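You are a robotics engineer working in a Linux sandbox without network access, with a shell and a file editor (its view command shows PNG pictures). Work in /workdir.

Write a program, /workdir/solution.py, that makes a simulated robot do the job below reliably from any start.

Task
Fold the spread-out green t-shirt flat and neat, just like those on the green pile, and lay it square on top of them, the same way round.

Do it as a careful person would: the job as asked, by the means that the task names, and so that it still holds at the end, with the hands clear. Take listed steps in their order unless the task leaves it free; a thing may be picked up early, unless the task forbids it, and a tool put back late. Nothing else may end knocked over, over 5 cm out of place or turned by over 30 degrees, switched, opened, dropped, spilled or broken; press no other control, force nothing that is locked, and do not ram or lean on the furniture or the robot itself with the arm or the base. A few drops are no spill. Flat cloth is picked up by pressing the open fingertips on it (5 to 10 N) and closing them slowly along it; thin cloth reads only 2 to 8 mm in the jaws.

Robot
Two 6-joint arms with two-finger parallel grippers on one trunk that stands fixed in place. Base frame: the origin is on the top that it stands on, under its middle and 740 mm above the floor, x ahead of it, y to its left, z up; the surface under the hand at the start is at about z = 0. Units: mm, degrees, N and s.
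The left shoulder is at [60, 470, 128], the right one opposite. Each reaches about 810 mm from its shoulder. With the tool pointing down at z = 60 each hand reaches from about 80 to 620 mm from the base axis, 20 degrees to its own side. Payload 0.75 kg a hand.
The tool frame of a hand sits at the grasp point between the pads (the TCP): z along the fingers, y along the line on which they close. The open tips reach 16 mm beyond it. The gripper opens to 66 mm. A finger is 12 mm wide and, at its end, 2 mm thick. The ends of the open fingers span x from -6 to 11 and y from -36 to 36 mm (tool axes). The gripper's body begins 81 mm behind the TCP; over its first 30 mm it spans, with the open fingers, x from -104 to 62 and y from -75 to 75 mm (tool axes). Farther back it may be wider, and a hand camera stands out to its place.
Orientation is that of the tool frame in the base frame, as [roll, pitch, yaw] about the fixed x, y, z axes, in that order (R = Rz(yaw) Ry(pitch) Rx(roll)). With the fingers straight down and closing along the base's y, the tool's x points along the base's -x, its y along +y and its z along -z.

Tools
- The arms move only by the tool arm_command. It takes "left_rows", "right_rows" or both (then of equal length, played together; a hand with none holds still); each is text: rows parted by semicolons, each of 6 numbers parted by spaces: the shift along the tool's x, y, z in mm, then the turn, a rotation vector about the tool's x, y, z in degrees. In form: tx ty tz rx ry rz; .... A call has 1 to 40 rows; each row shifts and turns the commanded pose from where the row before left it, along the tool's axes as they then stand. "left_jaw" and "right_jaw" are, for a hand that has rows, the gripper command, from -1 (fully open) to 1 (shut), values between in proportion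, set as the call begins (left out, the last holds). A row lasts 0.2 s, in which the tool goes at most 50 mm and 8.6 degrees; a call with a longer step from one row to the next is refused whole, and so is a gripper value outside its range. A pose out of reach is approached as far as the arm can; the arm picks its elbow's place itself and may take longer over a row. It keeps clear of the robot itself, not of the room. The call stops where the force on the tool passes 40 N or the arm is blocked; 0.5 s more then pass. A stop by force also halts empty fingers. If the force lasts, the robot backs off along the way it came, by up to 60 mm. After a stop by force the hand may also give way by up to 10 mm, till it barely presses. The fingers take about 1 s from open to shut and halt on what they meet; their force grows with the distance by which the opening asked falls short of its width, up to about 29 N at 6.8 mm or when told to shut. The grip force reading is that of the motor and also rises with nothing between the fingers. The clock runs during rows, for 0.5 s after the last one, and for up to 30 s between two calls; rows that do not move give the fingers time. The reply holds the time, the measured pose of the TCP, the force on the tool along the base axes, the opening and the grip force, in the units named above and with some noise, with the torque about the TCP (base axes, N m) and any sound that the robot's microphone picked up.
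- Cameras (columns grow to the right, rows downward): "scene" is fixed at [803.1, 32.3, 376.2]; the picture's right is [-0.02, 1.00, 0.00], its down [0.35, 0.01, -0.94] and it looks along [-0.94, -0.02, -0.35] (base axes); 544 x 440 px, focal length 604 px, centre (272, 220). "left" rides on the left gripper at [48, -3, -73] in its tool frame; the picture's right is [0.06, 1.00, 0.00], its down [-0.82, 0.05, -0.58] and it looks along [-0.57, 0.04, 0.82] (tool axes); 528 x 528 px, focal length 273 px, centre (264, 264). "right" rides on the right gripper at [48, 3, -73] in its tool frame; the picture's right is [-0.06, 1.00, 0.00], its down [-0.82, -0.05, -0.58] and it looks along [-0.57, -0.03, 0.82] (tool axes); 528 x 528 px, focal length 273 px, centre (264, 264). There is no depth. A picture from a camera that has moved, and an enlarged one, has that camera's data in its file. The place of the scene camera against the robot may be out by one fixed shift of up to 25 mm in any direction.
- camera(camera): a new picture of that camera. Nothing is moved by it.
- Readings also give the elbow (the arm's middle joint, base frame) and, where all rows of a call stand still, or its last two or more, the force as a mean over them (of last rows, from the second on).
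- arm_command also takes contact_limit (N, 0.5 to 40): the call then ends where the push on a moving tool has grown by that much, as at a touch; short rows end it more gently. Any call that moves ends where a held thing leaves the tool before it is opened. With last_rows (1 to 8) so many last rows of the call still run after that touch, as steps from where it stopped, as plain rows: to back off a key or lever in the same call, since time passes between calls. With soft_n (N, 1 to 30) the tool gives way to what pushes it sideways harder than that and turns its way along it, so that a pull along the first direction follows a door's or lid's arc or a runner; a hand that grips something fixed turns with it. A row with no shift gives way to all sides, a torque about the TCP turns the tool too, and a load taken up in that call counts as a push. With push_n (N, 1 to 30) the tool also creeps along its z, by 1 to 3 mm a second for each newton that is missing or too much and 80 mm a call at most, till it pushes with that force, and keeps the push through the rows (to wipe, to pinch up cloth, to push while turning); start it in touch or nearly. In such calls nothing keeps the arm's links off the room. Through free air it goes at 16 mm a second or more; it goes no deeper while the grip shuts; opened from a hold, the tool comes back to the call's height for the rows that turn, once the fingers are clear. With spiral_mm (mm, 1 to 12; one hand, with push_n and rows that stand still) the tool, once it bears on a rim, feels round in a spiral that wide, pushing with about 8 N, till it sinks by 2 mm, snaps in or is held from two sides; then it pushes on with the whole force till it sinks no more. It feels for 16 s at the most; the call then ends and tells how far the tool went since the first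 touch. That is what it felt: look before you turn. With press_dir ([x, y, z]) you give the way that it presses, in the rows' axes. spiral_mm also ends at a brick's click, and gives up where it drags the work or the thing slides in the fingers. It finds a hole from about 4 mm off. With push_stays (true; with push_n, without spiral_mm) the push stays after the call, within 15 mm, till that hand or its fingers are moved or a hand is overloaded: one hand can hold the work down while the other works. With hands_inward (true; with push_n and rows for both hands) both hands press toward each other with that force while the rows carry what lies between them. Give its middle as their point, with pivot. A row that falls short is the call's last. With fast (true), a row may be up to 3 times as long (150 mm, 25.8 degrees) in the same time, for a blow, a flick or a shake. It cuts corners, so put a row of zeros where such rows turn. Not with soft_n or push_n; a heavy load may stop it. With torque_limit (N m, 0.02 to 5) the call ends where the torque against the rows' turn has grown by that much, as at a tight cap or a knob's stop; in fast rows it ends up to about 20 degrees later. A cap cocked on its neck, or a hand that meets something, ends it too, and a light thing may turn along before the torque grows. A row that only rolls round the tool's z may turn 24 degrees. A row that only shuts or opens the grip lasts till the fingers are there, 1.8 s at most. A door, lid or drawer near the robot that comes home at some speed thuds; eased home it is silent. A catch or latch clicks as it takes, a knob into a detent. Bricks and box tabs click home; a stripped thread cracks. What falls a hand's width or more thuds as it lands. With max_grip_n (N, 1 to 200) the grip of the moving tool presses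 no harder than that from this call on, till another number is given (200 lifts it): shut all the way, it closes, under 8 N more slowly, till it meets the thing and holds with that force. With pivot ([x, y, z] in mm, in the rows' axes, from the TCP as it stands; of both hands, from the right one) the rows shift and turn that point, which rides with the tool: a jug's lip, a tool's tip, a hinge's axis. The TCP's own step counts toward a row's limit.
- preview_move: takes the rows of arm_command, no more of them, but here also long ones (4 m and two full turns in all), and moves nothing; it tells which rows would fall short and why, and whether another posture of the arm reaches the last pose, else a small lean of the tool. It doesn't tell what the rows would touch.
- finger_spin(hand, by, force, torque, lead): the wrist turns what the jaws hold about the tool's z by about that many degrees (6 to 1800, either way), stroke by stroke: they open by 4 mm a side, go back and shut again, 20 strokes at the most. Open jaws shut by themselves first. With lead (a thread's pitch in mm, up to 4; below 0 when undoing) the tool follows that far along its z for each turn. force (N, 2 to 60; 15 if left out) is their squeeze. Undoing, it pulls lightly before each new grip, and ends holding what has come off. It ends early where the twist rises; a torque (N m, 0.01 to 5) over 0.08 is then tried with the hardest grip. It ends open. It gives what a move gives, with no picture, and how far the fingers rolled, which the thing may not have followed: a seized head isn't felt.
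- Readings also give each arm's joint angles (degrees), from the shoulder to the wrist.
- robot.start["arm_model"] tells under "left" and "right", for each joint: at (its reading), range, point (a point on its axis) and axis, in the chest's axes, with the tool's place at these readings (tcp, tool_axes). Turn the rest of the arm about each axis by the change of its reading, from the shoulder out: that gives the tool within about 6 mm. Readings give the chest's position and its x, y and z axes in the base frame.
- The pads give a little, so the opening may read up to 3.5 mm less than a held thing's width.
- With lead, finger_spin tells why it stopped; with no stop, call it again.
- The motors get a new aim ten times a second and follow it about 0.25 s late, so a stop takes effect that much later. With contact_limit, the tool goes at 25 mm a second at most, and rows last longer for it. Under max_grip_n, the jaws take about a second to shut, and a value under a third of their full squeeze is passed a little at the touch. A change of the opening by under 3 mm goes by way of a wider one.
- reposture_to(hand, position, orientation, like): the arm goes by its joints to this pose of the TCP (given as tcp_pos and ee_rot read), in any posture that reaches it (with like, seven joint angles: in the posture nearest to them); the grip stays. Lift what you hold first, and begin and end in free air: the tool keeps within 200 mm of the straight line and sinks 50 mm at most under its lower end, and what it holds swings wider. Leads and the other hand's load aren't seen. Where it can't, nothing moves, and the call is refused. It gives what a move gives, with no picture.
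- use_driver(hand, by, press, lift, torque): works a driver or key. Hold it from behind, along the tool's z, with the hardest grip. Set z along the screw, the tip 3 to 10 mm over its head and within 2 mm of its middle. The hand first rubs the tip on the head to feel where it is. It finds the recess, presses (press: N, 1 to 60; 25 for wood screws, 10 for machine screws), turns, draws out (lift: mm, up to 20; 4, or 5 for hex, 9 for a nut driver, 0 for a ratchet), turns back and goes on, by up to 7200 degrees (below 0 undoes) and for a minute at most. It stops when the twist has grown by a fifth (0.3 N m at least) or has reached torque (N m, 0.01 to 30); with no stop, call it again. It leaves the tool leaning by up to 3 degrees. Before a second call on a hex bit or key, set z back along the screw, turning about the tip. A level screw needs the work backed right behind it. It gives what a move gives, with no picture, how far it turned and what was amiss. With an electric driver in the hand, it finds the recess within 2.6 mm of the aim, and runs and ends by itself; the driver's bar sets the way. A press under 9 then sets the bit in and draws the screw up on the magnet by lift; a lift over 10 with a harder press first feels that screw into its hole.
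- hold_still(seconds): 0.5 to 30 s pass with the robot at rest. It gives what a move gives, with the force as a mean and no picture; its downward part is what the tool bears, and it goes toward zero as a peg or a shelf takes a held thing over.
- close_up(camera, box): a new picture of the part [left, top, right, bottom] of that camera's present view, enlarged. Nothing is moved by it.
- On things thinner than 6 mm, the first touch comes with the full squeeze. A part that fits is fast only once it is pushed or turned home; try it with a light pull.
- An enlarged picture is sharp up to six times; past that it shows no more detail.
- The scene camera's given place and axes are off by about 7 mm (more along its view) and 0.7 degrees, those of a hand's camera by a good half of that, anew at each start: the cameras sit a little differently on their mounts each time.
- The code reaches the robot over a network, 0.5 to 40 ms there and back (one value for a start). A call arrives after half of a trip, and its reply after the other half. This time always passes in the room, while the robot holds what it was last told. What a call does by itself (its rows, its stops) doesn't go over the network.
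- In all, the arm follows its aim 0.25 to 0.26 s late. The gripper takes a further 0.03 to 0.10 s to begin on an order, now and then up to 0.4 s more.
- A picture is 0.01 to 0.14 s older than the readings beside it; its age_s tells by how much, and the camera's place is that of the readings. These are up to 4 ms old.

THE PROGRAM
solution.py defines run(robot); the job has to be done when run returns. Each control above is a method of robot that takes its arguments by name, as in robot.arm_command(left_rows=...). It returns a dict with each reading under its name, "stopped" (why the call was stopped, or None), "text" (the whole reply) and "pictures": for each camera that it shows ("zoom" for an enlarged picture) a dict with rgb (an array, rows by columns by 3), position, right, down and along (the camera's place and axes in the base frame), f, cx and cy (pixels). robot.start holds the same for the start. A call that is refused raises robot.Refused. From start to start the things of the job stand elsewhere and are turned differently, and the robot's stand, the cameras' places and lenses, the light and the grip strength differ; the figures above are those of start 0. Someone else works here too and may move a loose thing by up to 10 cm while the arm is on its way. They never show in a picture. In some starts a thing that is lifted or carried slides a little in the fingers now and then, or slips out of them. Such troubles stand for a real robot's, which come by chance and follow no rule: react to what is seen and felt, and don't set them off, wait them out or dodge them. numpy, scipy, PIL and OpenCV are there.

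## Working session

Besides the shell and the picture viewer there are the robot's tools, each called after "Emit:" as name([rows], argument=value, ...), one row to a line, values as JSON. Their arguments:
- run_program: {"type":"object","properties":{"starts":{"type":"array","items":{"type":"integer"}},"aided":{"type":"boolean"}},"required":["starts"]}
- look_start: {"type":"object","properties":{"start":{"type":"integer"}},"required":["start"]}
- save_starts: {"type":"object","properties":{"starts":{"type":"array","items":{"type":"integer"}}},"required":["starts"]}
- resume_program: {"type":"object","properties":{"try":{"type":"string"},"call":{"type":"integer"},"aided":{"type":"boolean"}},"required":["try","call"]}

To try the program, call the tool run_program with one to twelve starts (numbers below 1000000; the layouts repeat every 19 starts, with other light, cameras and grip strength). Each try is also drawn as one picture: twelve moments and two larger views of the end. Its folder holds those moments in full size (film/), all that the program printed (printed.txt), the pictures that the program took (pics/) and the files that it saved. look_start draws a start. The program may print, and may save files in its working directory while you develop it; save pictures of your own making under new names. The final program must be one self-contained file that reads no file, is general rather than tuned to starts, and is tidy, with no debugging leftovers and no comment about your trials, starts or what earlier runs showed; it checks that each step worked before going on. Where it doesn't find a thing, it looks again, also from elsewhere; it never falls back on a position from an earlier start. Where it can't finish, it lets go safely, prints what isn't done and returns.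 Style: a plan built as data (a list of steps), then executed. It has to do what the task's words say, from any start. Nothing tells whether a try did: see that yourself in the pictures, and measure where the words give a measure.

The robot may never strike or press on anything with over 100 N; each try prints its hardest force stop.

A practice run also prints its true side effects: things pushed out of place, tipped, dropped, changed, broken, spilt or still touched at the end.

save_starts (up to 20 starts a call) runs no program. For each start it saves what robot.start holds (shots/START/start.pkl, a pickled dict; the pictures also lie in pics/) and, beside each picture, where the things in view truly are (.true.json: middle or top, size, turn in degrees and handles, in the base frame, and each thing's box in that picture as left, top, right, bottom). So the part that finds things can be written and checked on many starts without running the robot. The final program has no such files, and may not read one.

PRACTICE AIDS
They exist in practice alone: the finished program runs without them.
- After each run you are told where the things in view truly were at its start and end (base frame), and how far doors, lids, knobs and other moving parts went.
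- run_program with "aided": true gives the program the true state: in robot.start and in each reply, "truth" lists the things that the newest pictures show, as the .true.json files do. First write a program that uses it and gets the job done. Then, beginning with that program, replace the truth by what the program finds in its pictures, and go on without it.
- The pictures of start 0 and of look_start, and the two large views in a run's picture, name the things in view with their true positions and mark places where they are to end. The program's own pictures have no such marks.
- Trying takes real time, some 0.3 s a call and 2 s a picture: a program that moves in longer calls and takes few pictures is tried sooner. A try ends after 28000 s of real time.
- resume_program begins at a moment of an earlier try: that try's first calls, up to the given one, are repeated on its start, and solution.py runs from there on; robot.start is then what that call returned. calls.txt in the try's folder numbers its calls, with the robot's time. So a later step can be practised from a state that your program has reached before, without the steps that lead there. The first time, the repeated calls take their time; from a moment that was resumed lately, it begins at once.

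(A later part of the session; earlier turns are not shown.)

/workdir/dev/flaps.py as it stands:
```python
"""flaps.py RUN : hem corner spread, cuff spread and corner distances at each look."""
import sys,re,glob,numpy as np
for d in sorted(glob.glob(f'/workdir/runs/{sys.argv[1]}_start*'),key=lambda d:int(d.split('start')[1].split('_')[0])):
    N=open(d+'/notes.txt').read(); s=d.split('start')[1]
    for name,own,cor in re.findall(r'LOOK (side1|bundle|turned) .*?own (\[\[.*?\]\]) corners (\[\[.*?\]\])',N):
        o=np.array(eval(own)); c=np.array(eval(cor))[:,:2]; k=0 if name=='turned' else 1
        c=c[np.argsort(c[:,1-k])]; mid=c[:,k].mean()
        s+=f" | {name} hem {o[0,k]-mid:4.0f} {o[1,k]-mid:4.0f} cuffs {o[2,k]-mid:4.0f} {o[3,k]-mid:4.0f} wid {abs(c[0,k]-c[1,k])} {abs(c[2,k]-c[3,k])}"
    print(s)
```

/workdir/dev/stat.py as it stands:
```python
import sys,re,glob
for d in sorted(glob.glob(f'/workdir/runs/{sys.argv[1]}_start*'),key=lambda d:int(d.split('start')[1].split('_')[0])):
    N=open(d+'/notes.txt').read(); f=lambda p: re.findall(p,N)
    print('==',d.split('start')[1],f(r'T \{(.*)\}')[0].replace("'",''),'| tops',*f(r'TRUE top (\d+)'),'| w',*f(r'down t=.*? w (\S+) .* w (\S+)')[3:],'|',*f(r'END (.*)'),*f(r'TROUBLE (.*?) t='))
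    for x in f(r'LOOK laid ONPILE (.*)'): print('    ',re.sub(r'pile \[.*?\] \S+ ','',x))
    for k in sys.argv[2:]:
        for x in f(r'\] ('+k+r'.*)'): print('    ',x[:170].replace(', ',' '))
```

```bash
cd /workdir; python3 dev/ends.py 034; python3 dev/stat.py 034 | cut -c1-260; python3 dev/flaps.py 034; cat dev/ortho.py dev/views.py dev/clear.py dev/dry.py
```

```text
ok
== 191 turn: flat, half: 1, roll: 1 | tops 26 40 34 42 39 39 | w ('6.6', '6.9') ('6.3', '5.7') | height 37.0 print shift [20.5 17.8] 
     top 103 neck [-82. 19.] corners [[107 -87] [108 84] [-92 95] [-81 -100]] hem [[-83 -43] [-86 45]] 
== 192 turn: half, half: 1, roll: 1 | tops 19 28 28 39 45 45 | w ('5.8', '6.7') ('6.1', '5.6') | height 33.0 print shift [19.9 27.2] 
     top 103 neck [-78. 21.] corners [[113 -73] [114 103] [-91 111] [-94 -89]] hem [[-95 -36] [-87 61]] 
== 193 turn: flat, half: 0, roll: 1 | tops 22 37 40 53 41 41 | w ('5.7', '6.1') ('6.2', '4.0') | height 30.0 print shift [9.3 18.8] 
     top 101 neck [-85. 16.] corners [[119 -83] [113 87] [-79 108] [-71 -87]] hem [[-62 -19] [-79 48]] 
== 194 turn: half, half: 0, roll: 1 | tops 21 32 35 46 41 41 | w ('5.8', '7.0') ('6.5', '5.8') | height 36.0 print shift [10.4 16.8] 
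     top 103 neck [-86. 13.] corners [[119 -79] [118 88] [-73 110] [-60 -108]] hem [[-61 -38] [-74 33]] 
== 195 turn: spin, half: 1, roll: 1 | tops 25 41 43 60 59 59 | w ('2.2', '1.9') | height 19.0 print shift [-24.7 17.9] 
     top 96 neck [-120. 3.] corners [[99 -61] [69 129] [-129 97] [-70 -116]] hem [[-87 -30] [-95 73]] 
== 196 turn: flat, half: 0, roll: 1 | tops 27 25 29 51 38 38 | w ('7.1', '6.7') | the shirt has been moved
== 197 turn: flat, half: 1, roll: 0 | tops 22 29 46 | w | the left hand holds no cloth
== 198 turn: half, half: 1, roll: 1 | tops 21 37 36 59 38 38 | w ('6.6', '5.7') ('6.0', '6.3') | height 32.0 print shift [11.2 12.2] 
     top 101 neck [-93. 6.] corners [[119 -83] [111 91] [-80 92] [-61 -110]] hem [[-64 -56] [-69 39]] 
== 199 turn: flat, half: 1, roll: 0 | tops 23 39 33 57 39 39 | w ('5.7', '6.5') ('5.7', '3.5') | height 28.0 print shift [0. 1.5] 
     top 99 neck [-99. -10.] corners [[103 -87] [102 94] [-105 86] [-81 -109]] hem [[-69 -60] [-69 27]] 
== 200 turn: half, half: 1, roll: 0 | tops 38 35 34 | w | a move was cut short (out of reach)
== 201 turn: spin, half: 1, roll: 0 | tops 25 30 33 43 42 | w | what was taken for the pile is not the size of a folded shirt
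== 202 turn: flat, half: 1, roll: 0 | tops 22 30 29 40 39 39 | w ('5.5', '6.2') ('5.9', '4.7') | height 37.0 print shift [7.6 1.9] 
     top 97 neck [-101. 5.] corners [[104 -83] [107 89] [-93 99] [-89 -92]] hem [[-86 -27] [-71 48]] 
191 | side1 hem   48  -52 cuffs   38  -26 wid 172 186 | bundle hem   44  -38 cuffs  -31   91 wid 199 198 | turned hem   45  -37 cuffs  -29   91 wid 195 187
192 | side1 hem   47  -49 cuffs   45  -35 wid 181 186 | bundle hem   61  -47 cuffs  -60  108 wid 199 198 | turned hem   60  -48 cuffs  -62  107 wid 202 187
193 | side1 hem   51  -29 cuffs   35  -47 wid 148 180 | bundle hem   35  -39 cuffs  -66  112 wid 188 180 | turned hem   36  -35 cuffs  -60  117 wid 186 171
194 | side1 hem   56  -48 cuffs   36  -34 wid 166 200 | bundle hem   44  -42 cuffs  -47   80 wid 198 181 | turned hem   52  -47 cuffs  -42   86 wid 213 184
195 | side1 hem   58  -44 cuffs   47  -25 wid 137 192 | bundle hem   48  -46 cuffs -128   77 wid 204 194 | turned hem  -50  -88 cuffs  -66   -8 wid 144 156
196 | side1 hem   48  -55 cuffs   51  -48 wid 170 206 | bundle hem   48  -56 cuffs  -28   21 wid 200 208 | turned hem   50  -58 cuffs  -28   16 wid 211 183
197 | side1 hem   45  -42 cuffs  -18  -44 wid 151 196
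198 | side1 hem   50  -48 cuffs   32  -30 wid 138 200 | bundle hem   48  -47 cuffs  -82   13 wid 201 205 | turned hem   46  -50 cuffs  -86    6 wid 178 185
199 | side1 hem   50  -44 cuffs   42  -32 wid 164 190 | bundle hem   48  -32 cuffs  -48   94 wid 198 188 | turned hem   60  -30 cuffs  -41  103 wid 179 177
200 | side1 hem   85  -28 cuffs   11  -47 wid 164 208
201 | side1 hem   45  -57 cuffs   33  -37 wid 164 199 | bundle hem   50  -58 cuffs  -68  110 wid 198 174 | turned hem  -45  -68 cuffs  -54    5 wid 209 208
202 | side1 hem   45  -38 cuffs   42  -37 wid 167 180 | bundle hem   37  -31 cuffs  -26   68 wid 197 168 | turned hem   33  -38 cuffs  -29   71 wid 176 177
"""ortho.py OUT COLS run:call:z[:x0,x1,y0,y1] ... : one view (the first at or after that call) laid on a plane."""
import sys; sys.path.insert(0,'/workdir/dev')
from replay import *
import os
def cached(run):
    H,V,L=load(run); f=f'/workdir/runs/{run}/cal.pkl'
    if 'errors' in L:
        for h,e in L['errors'].items(): H.arms[h].errors=e
        return H,V,L
    if not os.path.exists(f):
        calibrate(H.arms,V[:12]); pickle.dump({h:H.arms[h].errors for h in HANDS},open(f,'wb'))
    for h,e in pickle.load(open(f,'rb')).items(): H.arms[h].errors=e
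    return H,V,L
def ortho(v,z,box,cell):
    x0,x1,y0,y1=box; X,Y=np.meshgrid(np.arange(x1,x0,-cell),np.arange(y1,y0,-cell),indexing='ij')
    return v.sample(v.rgb,np.dstack([X,Y,np.full(X.shape,float(z))]))
def sheet(ims,cols,out):
    h=max(i.shape[0] for i in ims); w=max(i.shape[1] for i in ims)
    W=np.zeros((h*((len(ims)+cols-1)//cols),w*cols,3),np.uint8)
    for k,i in enumerate(ims): W[k//cols*h:k//cols*h+i.shape[0],k%cols*w:k%cols*w+i.shape[1]]=i
    cv2.imwrite(out,W[...,::-1])
def label(im,t):
    im=np.ascontiguousarray(im); cv2.putText(im,t,(3,12),0,0.4,(255,255,0),1); return im
def merged(vs,z,box,cell):
    x0,x1,y0,y1=box; X,Y=np.meshgrid(np.arange(x1,x0,-cell),np.arange(y1,y0,-cell),indexing='ij'); P=np.dstack([X,Y,np.full(X.shape,float(z))])
    best=np.zeros(X.shape); out=np.zeros(X.shape+(3,),np.uint8); ref=None
    for v in vs:
        o=P-v.camera()[0]; w=o[...,2]**2/(o*o).sum(-1)*(1.001-(v.sample(v.hidden,P,1)>0))*(1.25 if v.arm.hand=='left' and y1<150 else 1)
        im=np.clip(v.sample(v.rgb,P)*(np.array([55,125,75])/np.median(v.rgb[v.cloth],0)),0,255); out[w>best]=im[w>best]; best=np.maximum(w,best)
    return out
from core import *
import pickle
st=pickle.load(open('../shots/0/start.pkl','rb'))
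A=Arm(st,'left')
half=np.array([[0,0],[0,166.2],[266,166],[250,205.6],[343.4,260],[385,191],[406.5,152],[441.7,65],[452,54.7],[440.7,34.7],[436,0]])
poly=np.vstack([half,half[-2:0:-1]*[1,-1]])
pts=[];nrm=[]
for a,b in zip(poly,np.roll(poly,-1,0)):
    n=int(np.linalg.norm(b-a)/15)+1
    for t in (np.arange(n)+.5)/n: pts.append(a+(b-a)*t+[70,0]); nrm.append(unit([(b-a)[1],-(b-a)[0]]))
pts=np.c_[np.array(pts),np.full(len(pts),3)]; nrm=np.array(nrm)
T=Rotation.from_matrix(np.array([[0.06,1,0],[-.82,0.05,-.58],[-.57,0.04,.82]]).T).as_matrix()
fm=np.zeros((528,528),np.uint8)
cv2.fillPoly(fm,[np.array([[0,260],[185,195],[185,250],[75,528],[0,528]]),np.array([[528,260],[345,195],[345,250],[455,528],[528,528]])],1)
def camof(q,e):
    p,R=A.chain(q+e[:6])[:2]; return p+e[6:9]+R@(LENS+e[9:12]),R@turn(e[12:])@T
def info(q):
    c,C=camof(q,np.zeros(15)); Y=(pts-c)@C; uv=264+273*Y[:,:2]/Y[:,2:]
    ok=(Y[:,2]>30)&(uv.min(1)>5)&(uv.max(1)<522); ok[ok]&=fm[uv[ok,1].astype(int),uv[ok,0].astype(int)]==0
    Jm=[]
    for i in range(15):
        e=np.zeros(15); e[i]=A.ERROR_SPREAD[i]*.01; c2,C2=camof(q,e); d=Y[ok]@C2.T; X=c2+d*((3-c2[2])/d[:,2])[:,None]
        Jm.append(((X-pts[ok])[:,:2]*nrm[ok]).sum(1)/.01)
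    P=pts[ok,:2]-[300,0]; N=nrm[ok]
    Jm+= [N[:,0]*100,N[:,1]*100,(P[:,0]*N[:,1]-P[:,1]*N[:,0])*.2,(P*N).sum(1)*.1]
    Jm=np.array(Jm).T/5
    return Jm.T@Jm, ok
if __name__=='__main__':
  rng=np.random.default_rng(0); C=[]
  while len(C)<700:
    p=np.array([rng.integers(15,48)*10,rng.integers(15,36)*10,rng.integers(12,42)*10.]); yaw=rng.integers(-22,15)*10; lean=rng.integers(-9,10,2)*5
    if np.hypot(*lean)>45: continue
    q0=A.home.copy(); q0[5]=np.clip(50+yaw,-170,170)
    q=A.joints_for((p,tool(yaw,lean)),q0,10)
    if q is None or q[4]<25 or abs(q[3])>70: continue
    I,ok=info(q)
    if ok.mean()>0.45: C.append((p,yaw,lean,q,I,ok))
  W=[]
  for p,y in (([480,150,5],-90),([110,150,5],-90),([300,0,5],-90),([300,-50,5],0),([300,200,5],90),([400,400,60],90)):
    q=A.joints_for((np.array(p,float),tool(y)),A.home); p0=A.tip(q)[0]; Jt=[]
    for i in range(15):
        A.errors=np.zeros(15); A.errors[i]=A.ERROR_SPREAD[i]*.01; Jt.append((A.tip(q)[0]-p0)/.01)
    A.errors=np.zeros(15); P=p0[:2]-[300,0]
    Jt+=[[100,0,0],[0,100,0],[-P[1]*.2,P[0]*.2,0],[P[0]*.1,P[1]*.1,0]]; W.append(np.array(Jt).T)
  W=np.vstack(W)
  cost=lambda S:np.sqrt(np.trace(W@np.linalg.inv(np.eye(19)+sum(C[i][4] for i in S))@W.T)/6)
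  for n in (4,5,6):
    S=list(range(n))
    for it in range(4):
        for k in range(n): S[k]=min(range(len(C)),key=lambda i:cost(S[:k]+[i]+S[k+1:]) if i not in S[:k]+S[k+1:] else 1e9)
    print(n,cost(S))
    for i in sorted(S,key=lambda i:C[i][3][5]): print('  ',C[i][0],C[i][1],C[i][2],C[i][3].round(),C[i][5].mean().round(2))
  print('best cover')
  for c in sorted(C,key=lambda c:-c[5].mean())[:10]: print('  ',c[0],c[1],c[2],c[3].round(),c[5].mean().round(2))
"""clear.py DIR : least distances from the pole and between the arms, per call."""
import sys; sys.path.insert(0,'/workdir/dev')
from replay import *
L=pickle.load(open(sys.argv[1]+'/log.pkl','rb'))
class R: start=L['start']
H=Hands(R()); out=[]
for i,(name,kw,rep,am) in enumerate(L['log']):
    if name!='arm_command': continue
    B={}
    for h in HANDS:
        p,R_=H.arms[h].chain(am[h])[:2]; q=am[h]; B[h]=[]
        rows=[np.array([float(v) for v in x.split()]) for x in kw[h+'_rows'].split(';')] if h+'_rows' in kw else [np.zeros(6)]*max(len(kw.get(k+'_rows','').split(';')) for k in HANDS)
        for r in rows[::-1]:
            q=H.arms[h].solve((p,R_),q); P=H.arms[h].chain(q)[2]
            pts=[(x,40) for x in np.linspace(P[2],P[4],8)]+[(p+R_@[0,0,-160],40)]+[(p+R_@[x,y,-95],15) for x in (-90,0,48) for y in (-60,0,60)]+[(p+R_@[0,y,0],8) for y in (-25,25)]
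            B[h].append(np.array([np.r_[a,b] for a,b in pts])); R_=R_@turn(r[3:]).T; p=p-R_@r[:3]
        B[h]=np.array(B[h])
    pole=min((np.hypot(B[h][...,0],B[h][...,1])-B[h][...,3]).min() for h in HANDS)
    a,b=B['left'][:,:,None],B['right'][:,None]; arms=(np.linalg.norm(a[...,:3]-b[...,:3],axis=-1)-a[...,3]-b[...,3]).min()
    if pole<70 or arms<50: out.append(f'{i+1}: pole {pole:.0f} arms {arms:.0f}')
print('; '.join(out))
"""dry.py STARTS : ideal arms and drawn pictures; the cloth jumps to its next ideal state after each step."""
import sys,os,pickle,json,numpy as np,tempfile,inspect,cv2
src=open('/workdir/solution.py').read()
def dry(start):
    d=tempfile.mkdtemp(suffix=f'_start{start}'); os.chdir(d); G={}; exec(src,G)
    S=pickle.load(open(f'/workdir/shots/{start%19}/start.pkl','rb'))
    th=json.load(open(f'/workdir/shots/{start%19}/pics/000_scene.true.json'))['things']
    sh=[t for t in th if 'own_corners' in t][0]; pile=max([t for t in th if 'size' in t],key=lambda t:t['centre'][2])
    Fr=G['Frame']; c=np.array(sh['own_corners'])[:,:2]; o=(c[0]+c[1])/2
    f0=Fr(o,G['heading'](np.array(sh['neck'][:2])-o)); tee=G['whole'](G['TEE']*448); pc=np.array(pile['centre'][:2])
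    def shape(k,job):
        if k==0: return f0.world(tee)
        p=tee*[-1,1]+[448,0]
        if k>=2: p[:,1]=np.minimum(p[:,1],95)
        if k>=3: p[:,1]=np.maximum(p[:,1],-95)
        if k==4: p[:,0]=np.maximum(490-p[:,0],262); p=p[::-1]
        if k==5:
            p[:,0]=np.minimum(p[:,0],224)
            return (Fr((88,-30),0) if G['T']['turn']=='spin' else Fr((258,45-224),90)).world(p)
        return Fr((68,min(0,pc[1]-95-70-166)),0).world(p) if k<5 else None
    st=dict(k=0); lg=G['let_go']
    def let_go(*a,**k): lg(*a,**k); st['k']+=1
    G['let_go']=let_go; sp=G['slide_pile']; st['pc']=pc
    def slide_pile(job,goal): st['pc']=goal.origin; sp(job,goal)
    G['slide_pile']=slide_pile; lk=G['Job'].look
    def look(job,name,*a):
        if name=='turned': st['k']=5
        lk(job,name,*a)
    G['Job'].look=look
    Rot=G['Rotation']; mount={}
    for h in G['HANDS']:
        P=S['pictures'][h]; R=Rot.from_euler('xyz',S[h+'_ee_rot'],degrees=True).as_matrix()
        mount[h]=(R.T@(P['position']-np.array(S[h+'_tcp_pos'])),R.T@np.c_[P['right'],P['down'],P['along']],P)
    class R:
        Refused=RuntimeError; start=S; last=S
        def __getattr__(s,name):
            def call(**kw):
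                H=G['SPY'].hands
                if name=='close_up': return dict(pictures=dict(zoom=S['pictures']['left']))
                if name=='camera':
                    if kw['camera']=='scene': return S
                    h=kw['camera']; p,Rm=H.arms[h].chain(H.joints(h))[:2]; pos=p+Rm@mount[h][0]; ax=Rm@mount[h][1]; P=dict(mount[h][2])
                    u,v=np.meshgrid(np.arange(528)+.5,np.arange(528)+.5); rays=np.dstack([(u-P['cx'])/P['f'],(v-P['cy'])/P['f'],np.ones_like(u)])@ax.T
                    def plane(z): return pos[:2]+rays[...,:2]*((z-pos[2])/np.minimum(rays[...,2:],-1e-3))
                    im=np.full((528,528,3),(150,140,110),np.uint8); poly=shape(st['k'],None)
                    if poly is not None:
                        m=cv2.fillPoly(np.zeros((2400,2400),np.uint8),[np.int32((poly+600)*16*1.5)],1,shift=4); q=np.float32(np.clip((plane(3)+600)*1.5,-5,3000))
                        im[cv2.remap(m,q[...,0],q[...,1],cv2.INTER_NEAREST)>0]=(40,110,60)
                    top=62 if st['k']<6 else 90
                    for z in np.linspace(0,top,8):
                        q=plane(z)-st['pc']; im[(abs(q[...,0])<114)&(abs(q[...,1])<94)]=(40,110,60)
                    im[(np.hypot(q[...,0]-15,q[...,1])<25)|((abs(q[...,0]-60)<6)&(abs(q[...,1])<50))]=(200,200,190)
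                    P.update(rgb=im,position=pos,right=ax[:,0],down=ax[:,1],along=ax[:,2]); return dict(pictures={h:P})
                r=dict(s.last); r['stopped']=None
                for h in ('left','right'):
                    if h+'_rows' in kw:
                        rows=np.array([[float(v) for v in x.split()] for x in kw[h+'_rows'].split(';')])
                        assert np.linalg.norm(rows[:,:3],axis=1).max()<50 and np.linalg.norm(rows[:,3:],axis=1).max()<8.6,rows
                    p,Rm=H.arms[h].chain(H.aim[h])[:2]; r[h+'_tcp_pos']=list(p); r[h+'_ee_rot']=Rot.from_matrix(Rm).as_euler('xyz',degrees=True)
                    r[h+'_joint angles']=np.insert(H.aim[h],2,0); r[h+'_contact_force']=[0,0,10]; r[h+'_width']=2.0
                r['t']=round(r['t']+0.5+0.2*len(rows),1); r['text']=''; s.last=r; return r
            return call
    G['run'](R()); N=open('notes.txt').read().strip().split('\n'); print(start,d,N[-1][:110],flush=True)
for a in sys.argv[1:]: dry(int(a))
```

View /workdir/start0/pics/000_scene.png

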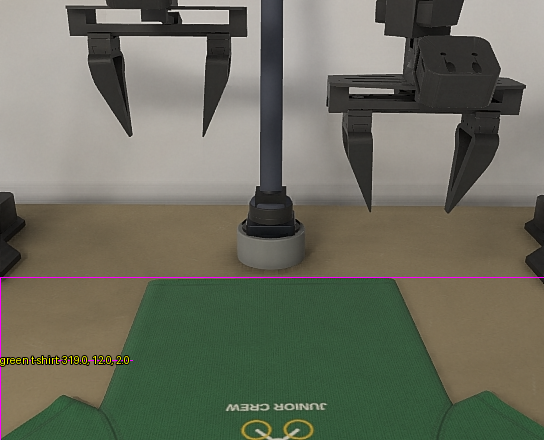

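View /workdir/pics/t.png

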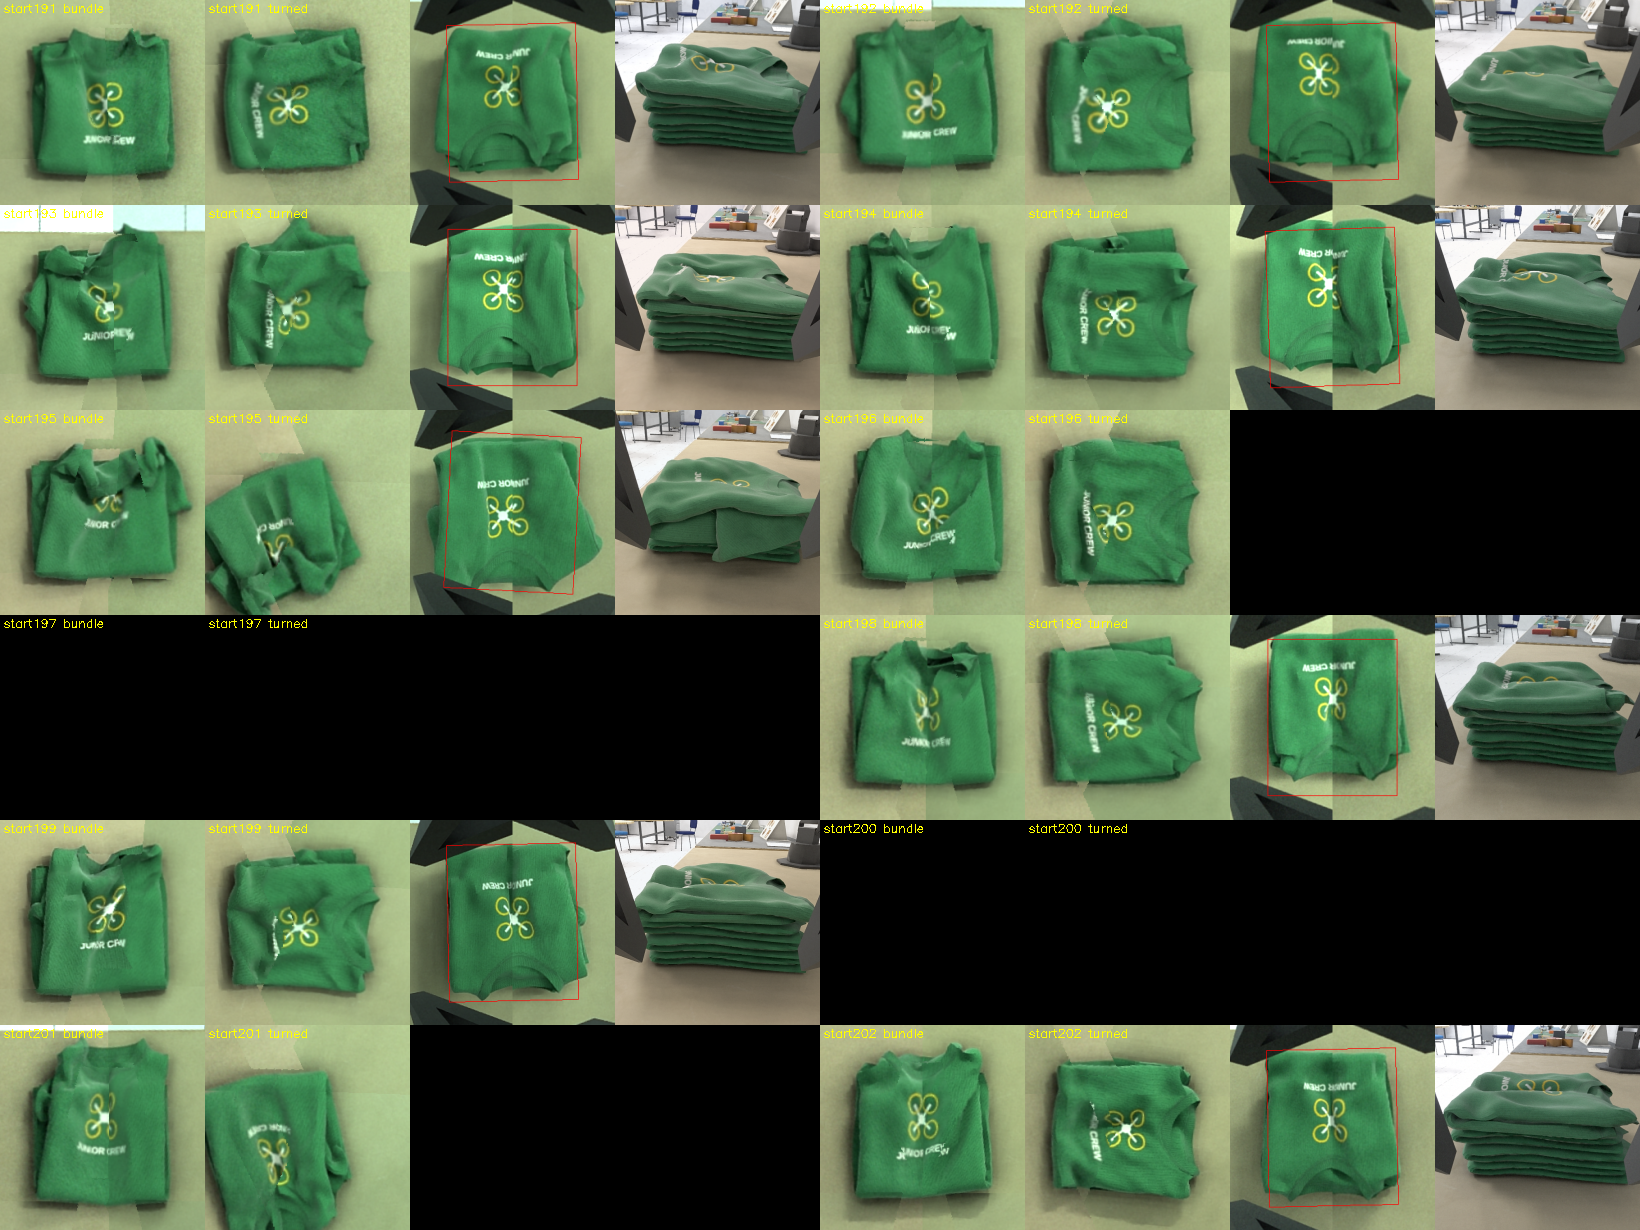

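```bash
cd /workdir; python3 dev/looks.py t2 flipped,side0,side1,bundle 034_start191 034_start199 034_start202 034_start197; cat shots/0/pics/000_scene.true.json; ls runs/034_start202 runs/034_start202/film; tail -5 runs/034_start202/printed.txt
```

```text
ok
{"time_s": 0.0, "things": [{"name": "green t-shirt", "centre": [319.0, 12.0, 2.0], "corners": [[443.0, -235.0, 3.0], [424.0, 269.0, 3.0], [81.0, 170.0, 2.0], [94.0, -163.0, 2.0]], "top_z": 9.0, "own_corners": [[81.0, 170.0, 2.0], [94.0, -163.0, 2.0], [443.0, -235.0, 3.0], [424.0, 269.0, 3.0]], "lies_open": 1.0, "neck": [522.0, 20.0, 2.0], "box": [0, 277, 544, 440]}, {"name": "folded green t-shirt", "centre": [374.0, 409.0, 52.0], "size": [189.0, 229.0, 21.0], "yaw": 90.0, "tilt": 0, "foot_top_z": [42.0, 62.0]}, {"name": "folded green t-shirt", "centre": [368.0, 415.0, 31.0], "size": [189.0, 229.0, 21.0], "yaw": 91.0, "tilt": 0, "foot_top_z": [18.0, 43.0]}, {"name": "folded green t-shirt", "centre": [365.0, 411.0, 10.0], "size": [189.0, 229.0, 21.0], "yaw": 89.0, "tilt": 0, "foot_top_z": [-2.0, 22.0]}]}runs/034_start202:
calls.txt
film
film.png
log.pkl
notes.txt
pics
printed.txt
s_h2.png
s_h3.png
s_laid.png
solution.py

runs/034_start202/film:
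00_0s.png
01_18s.png
02_43s.png
03_69s.png
04_87s.png
05_108s.png
06_135s.png
07_170s.png
08_204s.png
09_242s.png
10_289s.png
11_339s.png
```

View /workdir/pics/t2.png

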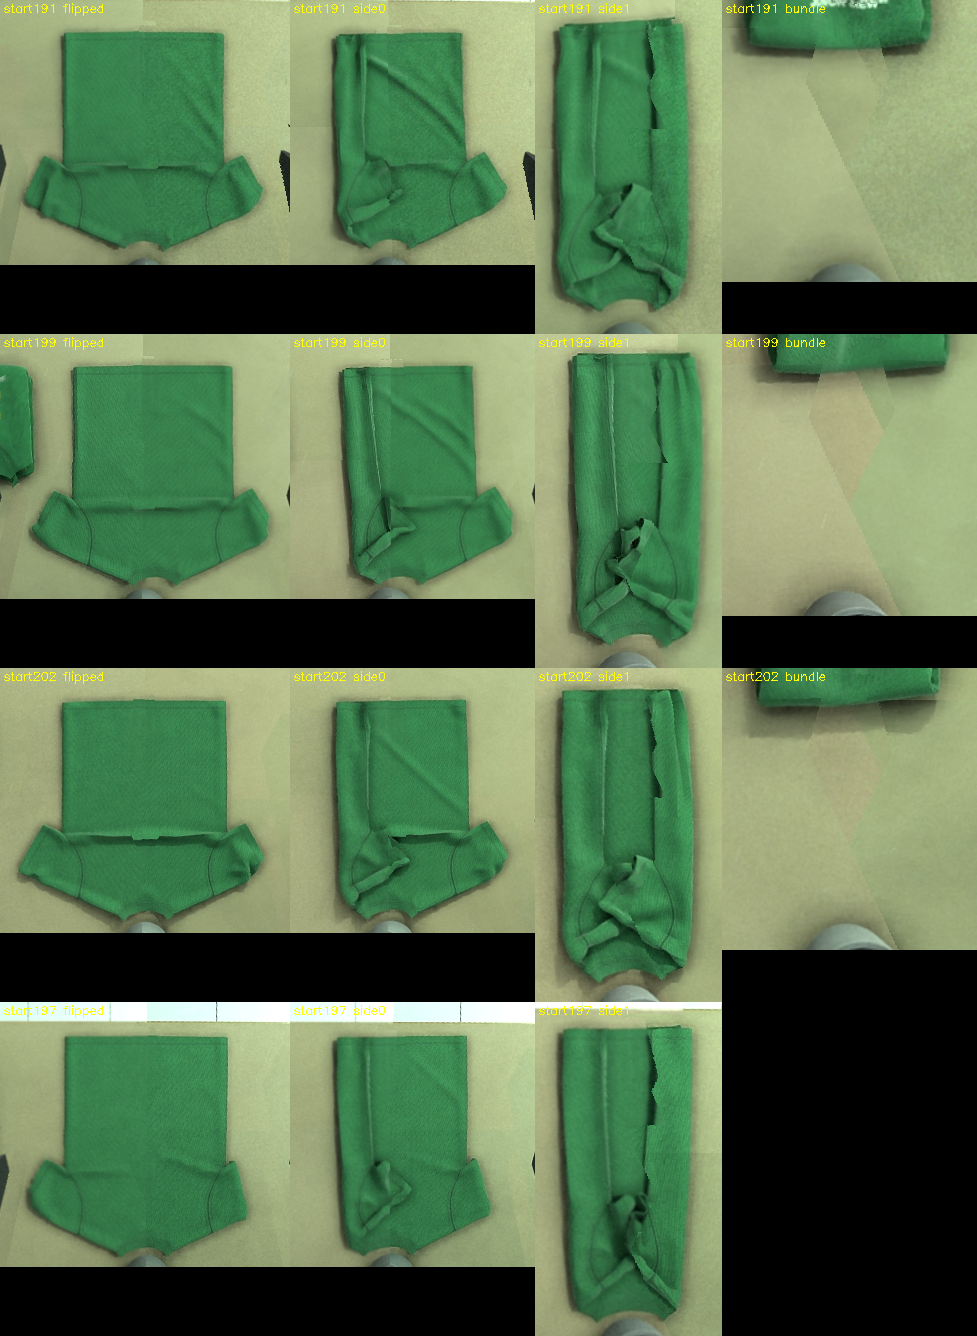

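```bash
cd /workdir; for s in 197 200 196; do echo == $s; tail -14 runs/034_start$s/notes.txt | cut -c1-330; done; grep -h "face down\|slid" runs/034_start200/notes.txt; python3 dev/looks.py t2 flipped,side0,side1 034_start200 034_start193 034_start195 034_start198 034_start196 034_start201; sed -n 88,92p runs/034_start200/calls.txt | cut -c1-600
```

```text
== 197
[77] shut t=124.9 | l [139.3 -180.5 6.6] aim [130.3 -181.7 16. ] Fz 10.4 w 2.6 | r [474.2 -141.1 1.9] aim [477.7 -148.3 1.9] Fz 9.2 w 2.3 
[77] held {'right': array([420.1, -139.4]), 'left': array([91.2, -182.7])} lays [array([420.1, -58.1]), array([91.2, -26.8])] 
[79] down t=130.0 | l [152.6 -17.5 12.5] aim [147.9 -19.2 19. ] Fz 4.4 w 2.3 | r [476.7 -50.1 13.9] aim [477. -48.3 19. ] Fz 3.7 w 2.3 
[88] LOOK side1 t=150.3 TRUE top 46 mid [260, 3, 8] neck [60, -1, 2] own [[479, 50, 20], [482, -37, 15], [177, -13, 44], [172, -39, 12]] corners [[486, -92, 2], [484, 104, 11], [61, 80, 5], [61, -71, 10]] 
[88] slid [-1.2 -5.9] -0.3 edges [[81, 87, 88, 91, 94, 99, 98, 97], [80, 83, 86, 90, 93, 95, 95, 95]] 
[88] STEP 4 
[91] sighted left n 315 miss 1.7 shift 5.2 
[92] sighted right n 341 miss 1.7 shift 10.7 
[94] hover t=160.7 | l [87.2 81.7 13.8] aim [88.3 80.5 19. ] Fz 4.3 w 49.8 | r [89.5 -74.2 15.5] aim [89.2 -73.9 18.7] Fz 4.4 w 49.8 
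[95] pressed t=162.5 | l [87.7 81.6 5.1] aim [88.3 80.5 19. ] Fz 7.7 w 49.8 | r [89.4 -75. 14.2] aim [89.2 -73.9 18.7] Fz 3.2 w 49.8 
[96] shut t=164.0 | l [82.4 81.1 5. ] aim [88.3 80.5 19. ] Fz 7.9 w 0.0 | r [89.3 -75.3 13.9] aim [89.2 -73.9 18.7] Fz 4.1 w 49.8 
[97] pressed t=165.8 | l [82.4 81.1 5. ] aim [88.3 80.5 5. ] Fz 7.4 w 0.0 | r [89.3 -73. 4.5] aim [89.2 -73.9 18.7] Fz 16.3 w 49.5 
[98] shut t=167.5 | l [82.4 81.1 5. ] aim [88.3 80.5 5. ] Fz 7.9 w 0.0 | r [81. -72.2 4. ] aim [89.2 -73.9 18.7] Fz 14.8 w 0.0 
[98] TROUBLE the left hand holds no cloth t=167.5 | l [82.4 81.1 5. ] aim [88.3 80.5 5. ] Fz 7.9 w 0.0 | r [81. -72.2 4. ] aim [89.2 -73.9 4. ] Fz 14.8 w 0.0 
== 200
[67] STEP 3 
[70] sighted right n 276 miss 3.6 shift -3.6 
[71] sighted left n 445 miss 6.3 shift -7.3 
[73] hover t=114.0 | l [155.1 -220. 3.2] aim [151.8 -225.1 16. ] Fz 2.3 w 38.0 | r [483.8 -154.3 7.5] aim [484.6 -152.8 16. ] Fz 2.8 w 35.8 
[74] pressed t=115.7 | l [155.1 -220.3 3.2] aim [151.8 -225.1 16. ] Fz 2.0 w 38.0 | r [484.5 -153.7 -0.1] aim [484.6 -152.8 16. ] Fz 12.6 w 35.4 
[75] shut t=117.8 | l [155. -220.5 3.2] aim [151.8 -225.1 16. ] Fz 2.9 w 38.0 | r [480.8 -146.9 0.4] aim [484.6 -152.8 16. ] Fz 10.0 w 2.2 
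[76] pressed t=119.5 | l [155.9 -225.1 2.6] aim [151.8 -225.1 16. ] Fz 9.0 w 38.0 | r [480.9 -146.8 0.3] aim [484.6 -152.8 0.4] Fz 10.3 w 2.2 
[77] shut t=121.1 | l [165.7 -225.1 2.9] aim [151.8 -225.1 16. ] Fz 8.8 w 2.8 | r [480.9 -146.8 0.3] aim [484.6 -152.8 0.4] Fz 11.4 w 2.2 
[77] held {'right': array([389.3, -148.2]), 'left': array([73.5, -200.4])} lays [array([389.3, -49.4]), array([73.5, -9.2])] 
[79] down t=126.3 | l [158.6 -26.9 10.6] aim [155.3 -27.2 19. ] Fz 1.8 w 2.8 | r [470.9 -43.6 6.8] aim [473.5 -37.4 19. ] Fz 2.4 w 2.0 
[88] LOOK side1 t=142.1 TRUE top 34 mid [272, -12, 7] neck [77, -3, 2] own [[505, 69, 18], [482, -44, 19], [160, -5, 26], [208, -63, 13]] corners [[495, -100, 8], [497, 108, 10], [63, 46, 20], [97, -118, 8]] 
[88] slid [-3.2 -2.5] -0.5 edges [[90, 93, 93, 94, 94, 94, 91, 89], [97, 98, 100, 102, 103, 105, 103, 93]] 
[88] STEP 4 
[90] TROUBLE a move was cut short (out of reach) t=150.2 | l [76.7 41.5 78. ] aim [76.7 41.5 78. ] Fz 3.7 w 66.0 | r [104. -109.4 63. ] aim [104.5 -103.2 76. ] Fz -0.3 w 66.0 
== 196
[116] pressed t=190.2 | l [330.6 77.6 7.6] aim [333.5 76.7 7.6] Fz 9.2 w 8.0 | r [316.5 -67.7 10.9] aim [318.4 -71.6 25. ] Fz 9.9 w 55.4 
[117] shut t=192.2 | l [330.7 77.6 7.6] aim [333.5 76.7 7.6] Fz 10.6 w 8.0 | r [337.5 -66.2 10.5] aim [343.4 -71.9 10.9] Fz 10.0 w 7.6 
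[120] down t=199.2 | l [324.3 26.5 9.8] aim [329.5 22.8 24. ] Fz 1.8 w 7.1 | r [184.7 29.2 14.8] aim [189.6 35. 24. ] Fz 3.2 w 6.7 
[130] LOOK turned t=212.5 TRUE top 38 mid [253, -46, 12] neck [235, -152, 8] own [[301, -139, 9], [194, -147, 13], [223, -78, 12], [268, -28, 5]] corners [[359, -136, 6], [341, 47, 21], [158, 43, 16], [148, -148, 2]] 
[130] STEP 6 
[136] pile [380.3 354. ] 0.9 220 182 57.0 
[139] beside t=233.0 | l [375. 477.3 9.6] aim [378.4 475.1 13.3] Fz 4.1 w 65.9 
[140] pushed t=237.0 | l [371.6 292.9 6.2] aim [378.8 286.1 13.3] Fz 1.4 w 65.9 
[147] pile [372.8 197.3] 2.6 221 182 57.0 
[147] STEP 7 
[153] LOOK ready t=257.3 TRUE top 38 mid [253, -46, 12] neck [235, -152, 8] own [[301, -139, 9], [194, -147, 13], [223, -78, 12], [268, -28, 5]] corners [[359, -136, 6], [341, 47, 21], [158, 43, 16], [148, -148, 2]] 
[157] sighted left n 323 miss 1.5 shift -1.1 
[158] sighted right n 744 miss 42.2 shift -6.1 
[158] TROUBLE the shirt has been moved t=266.8 | l [184.5 29.4 74.5] aim [185.5 27. 82. ] Fz 3.2 w 65.9 | r [324.2 27.8 73.4] aim [331. 30. 82.] Fz -1.2 w 65.7 
[46] face down [83.1 -22.8] 3.6 body [61.1 -1. ] size [435. 470.3] miss [11.1 15.5 31.4] 
[67] slid [-2. -2.] 1.8 edges [[87, 94, 94, 95, 95, 93, 91, 89], [178, 221, 193, 153, 158, 162, 165, 75]] 
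[88] slid [-3.2 -2.5] -0.5 edges [[90, 93, 93, 94, 94, 94, 91, 89], [97, 98, 100, 102, 103, 105, 103, 93]] 
ok
88 142.2 s camera
89 146.5 s arm_command
90 150.2 s arm_command
```

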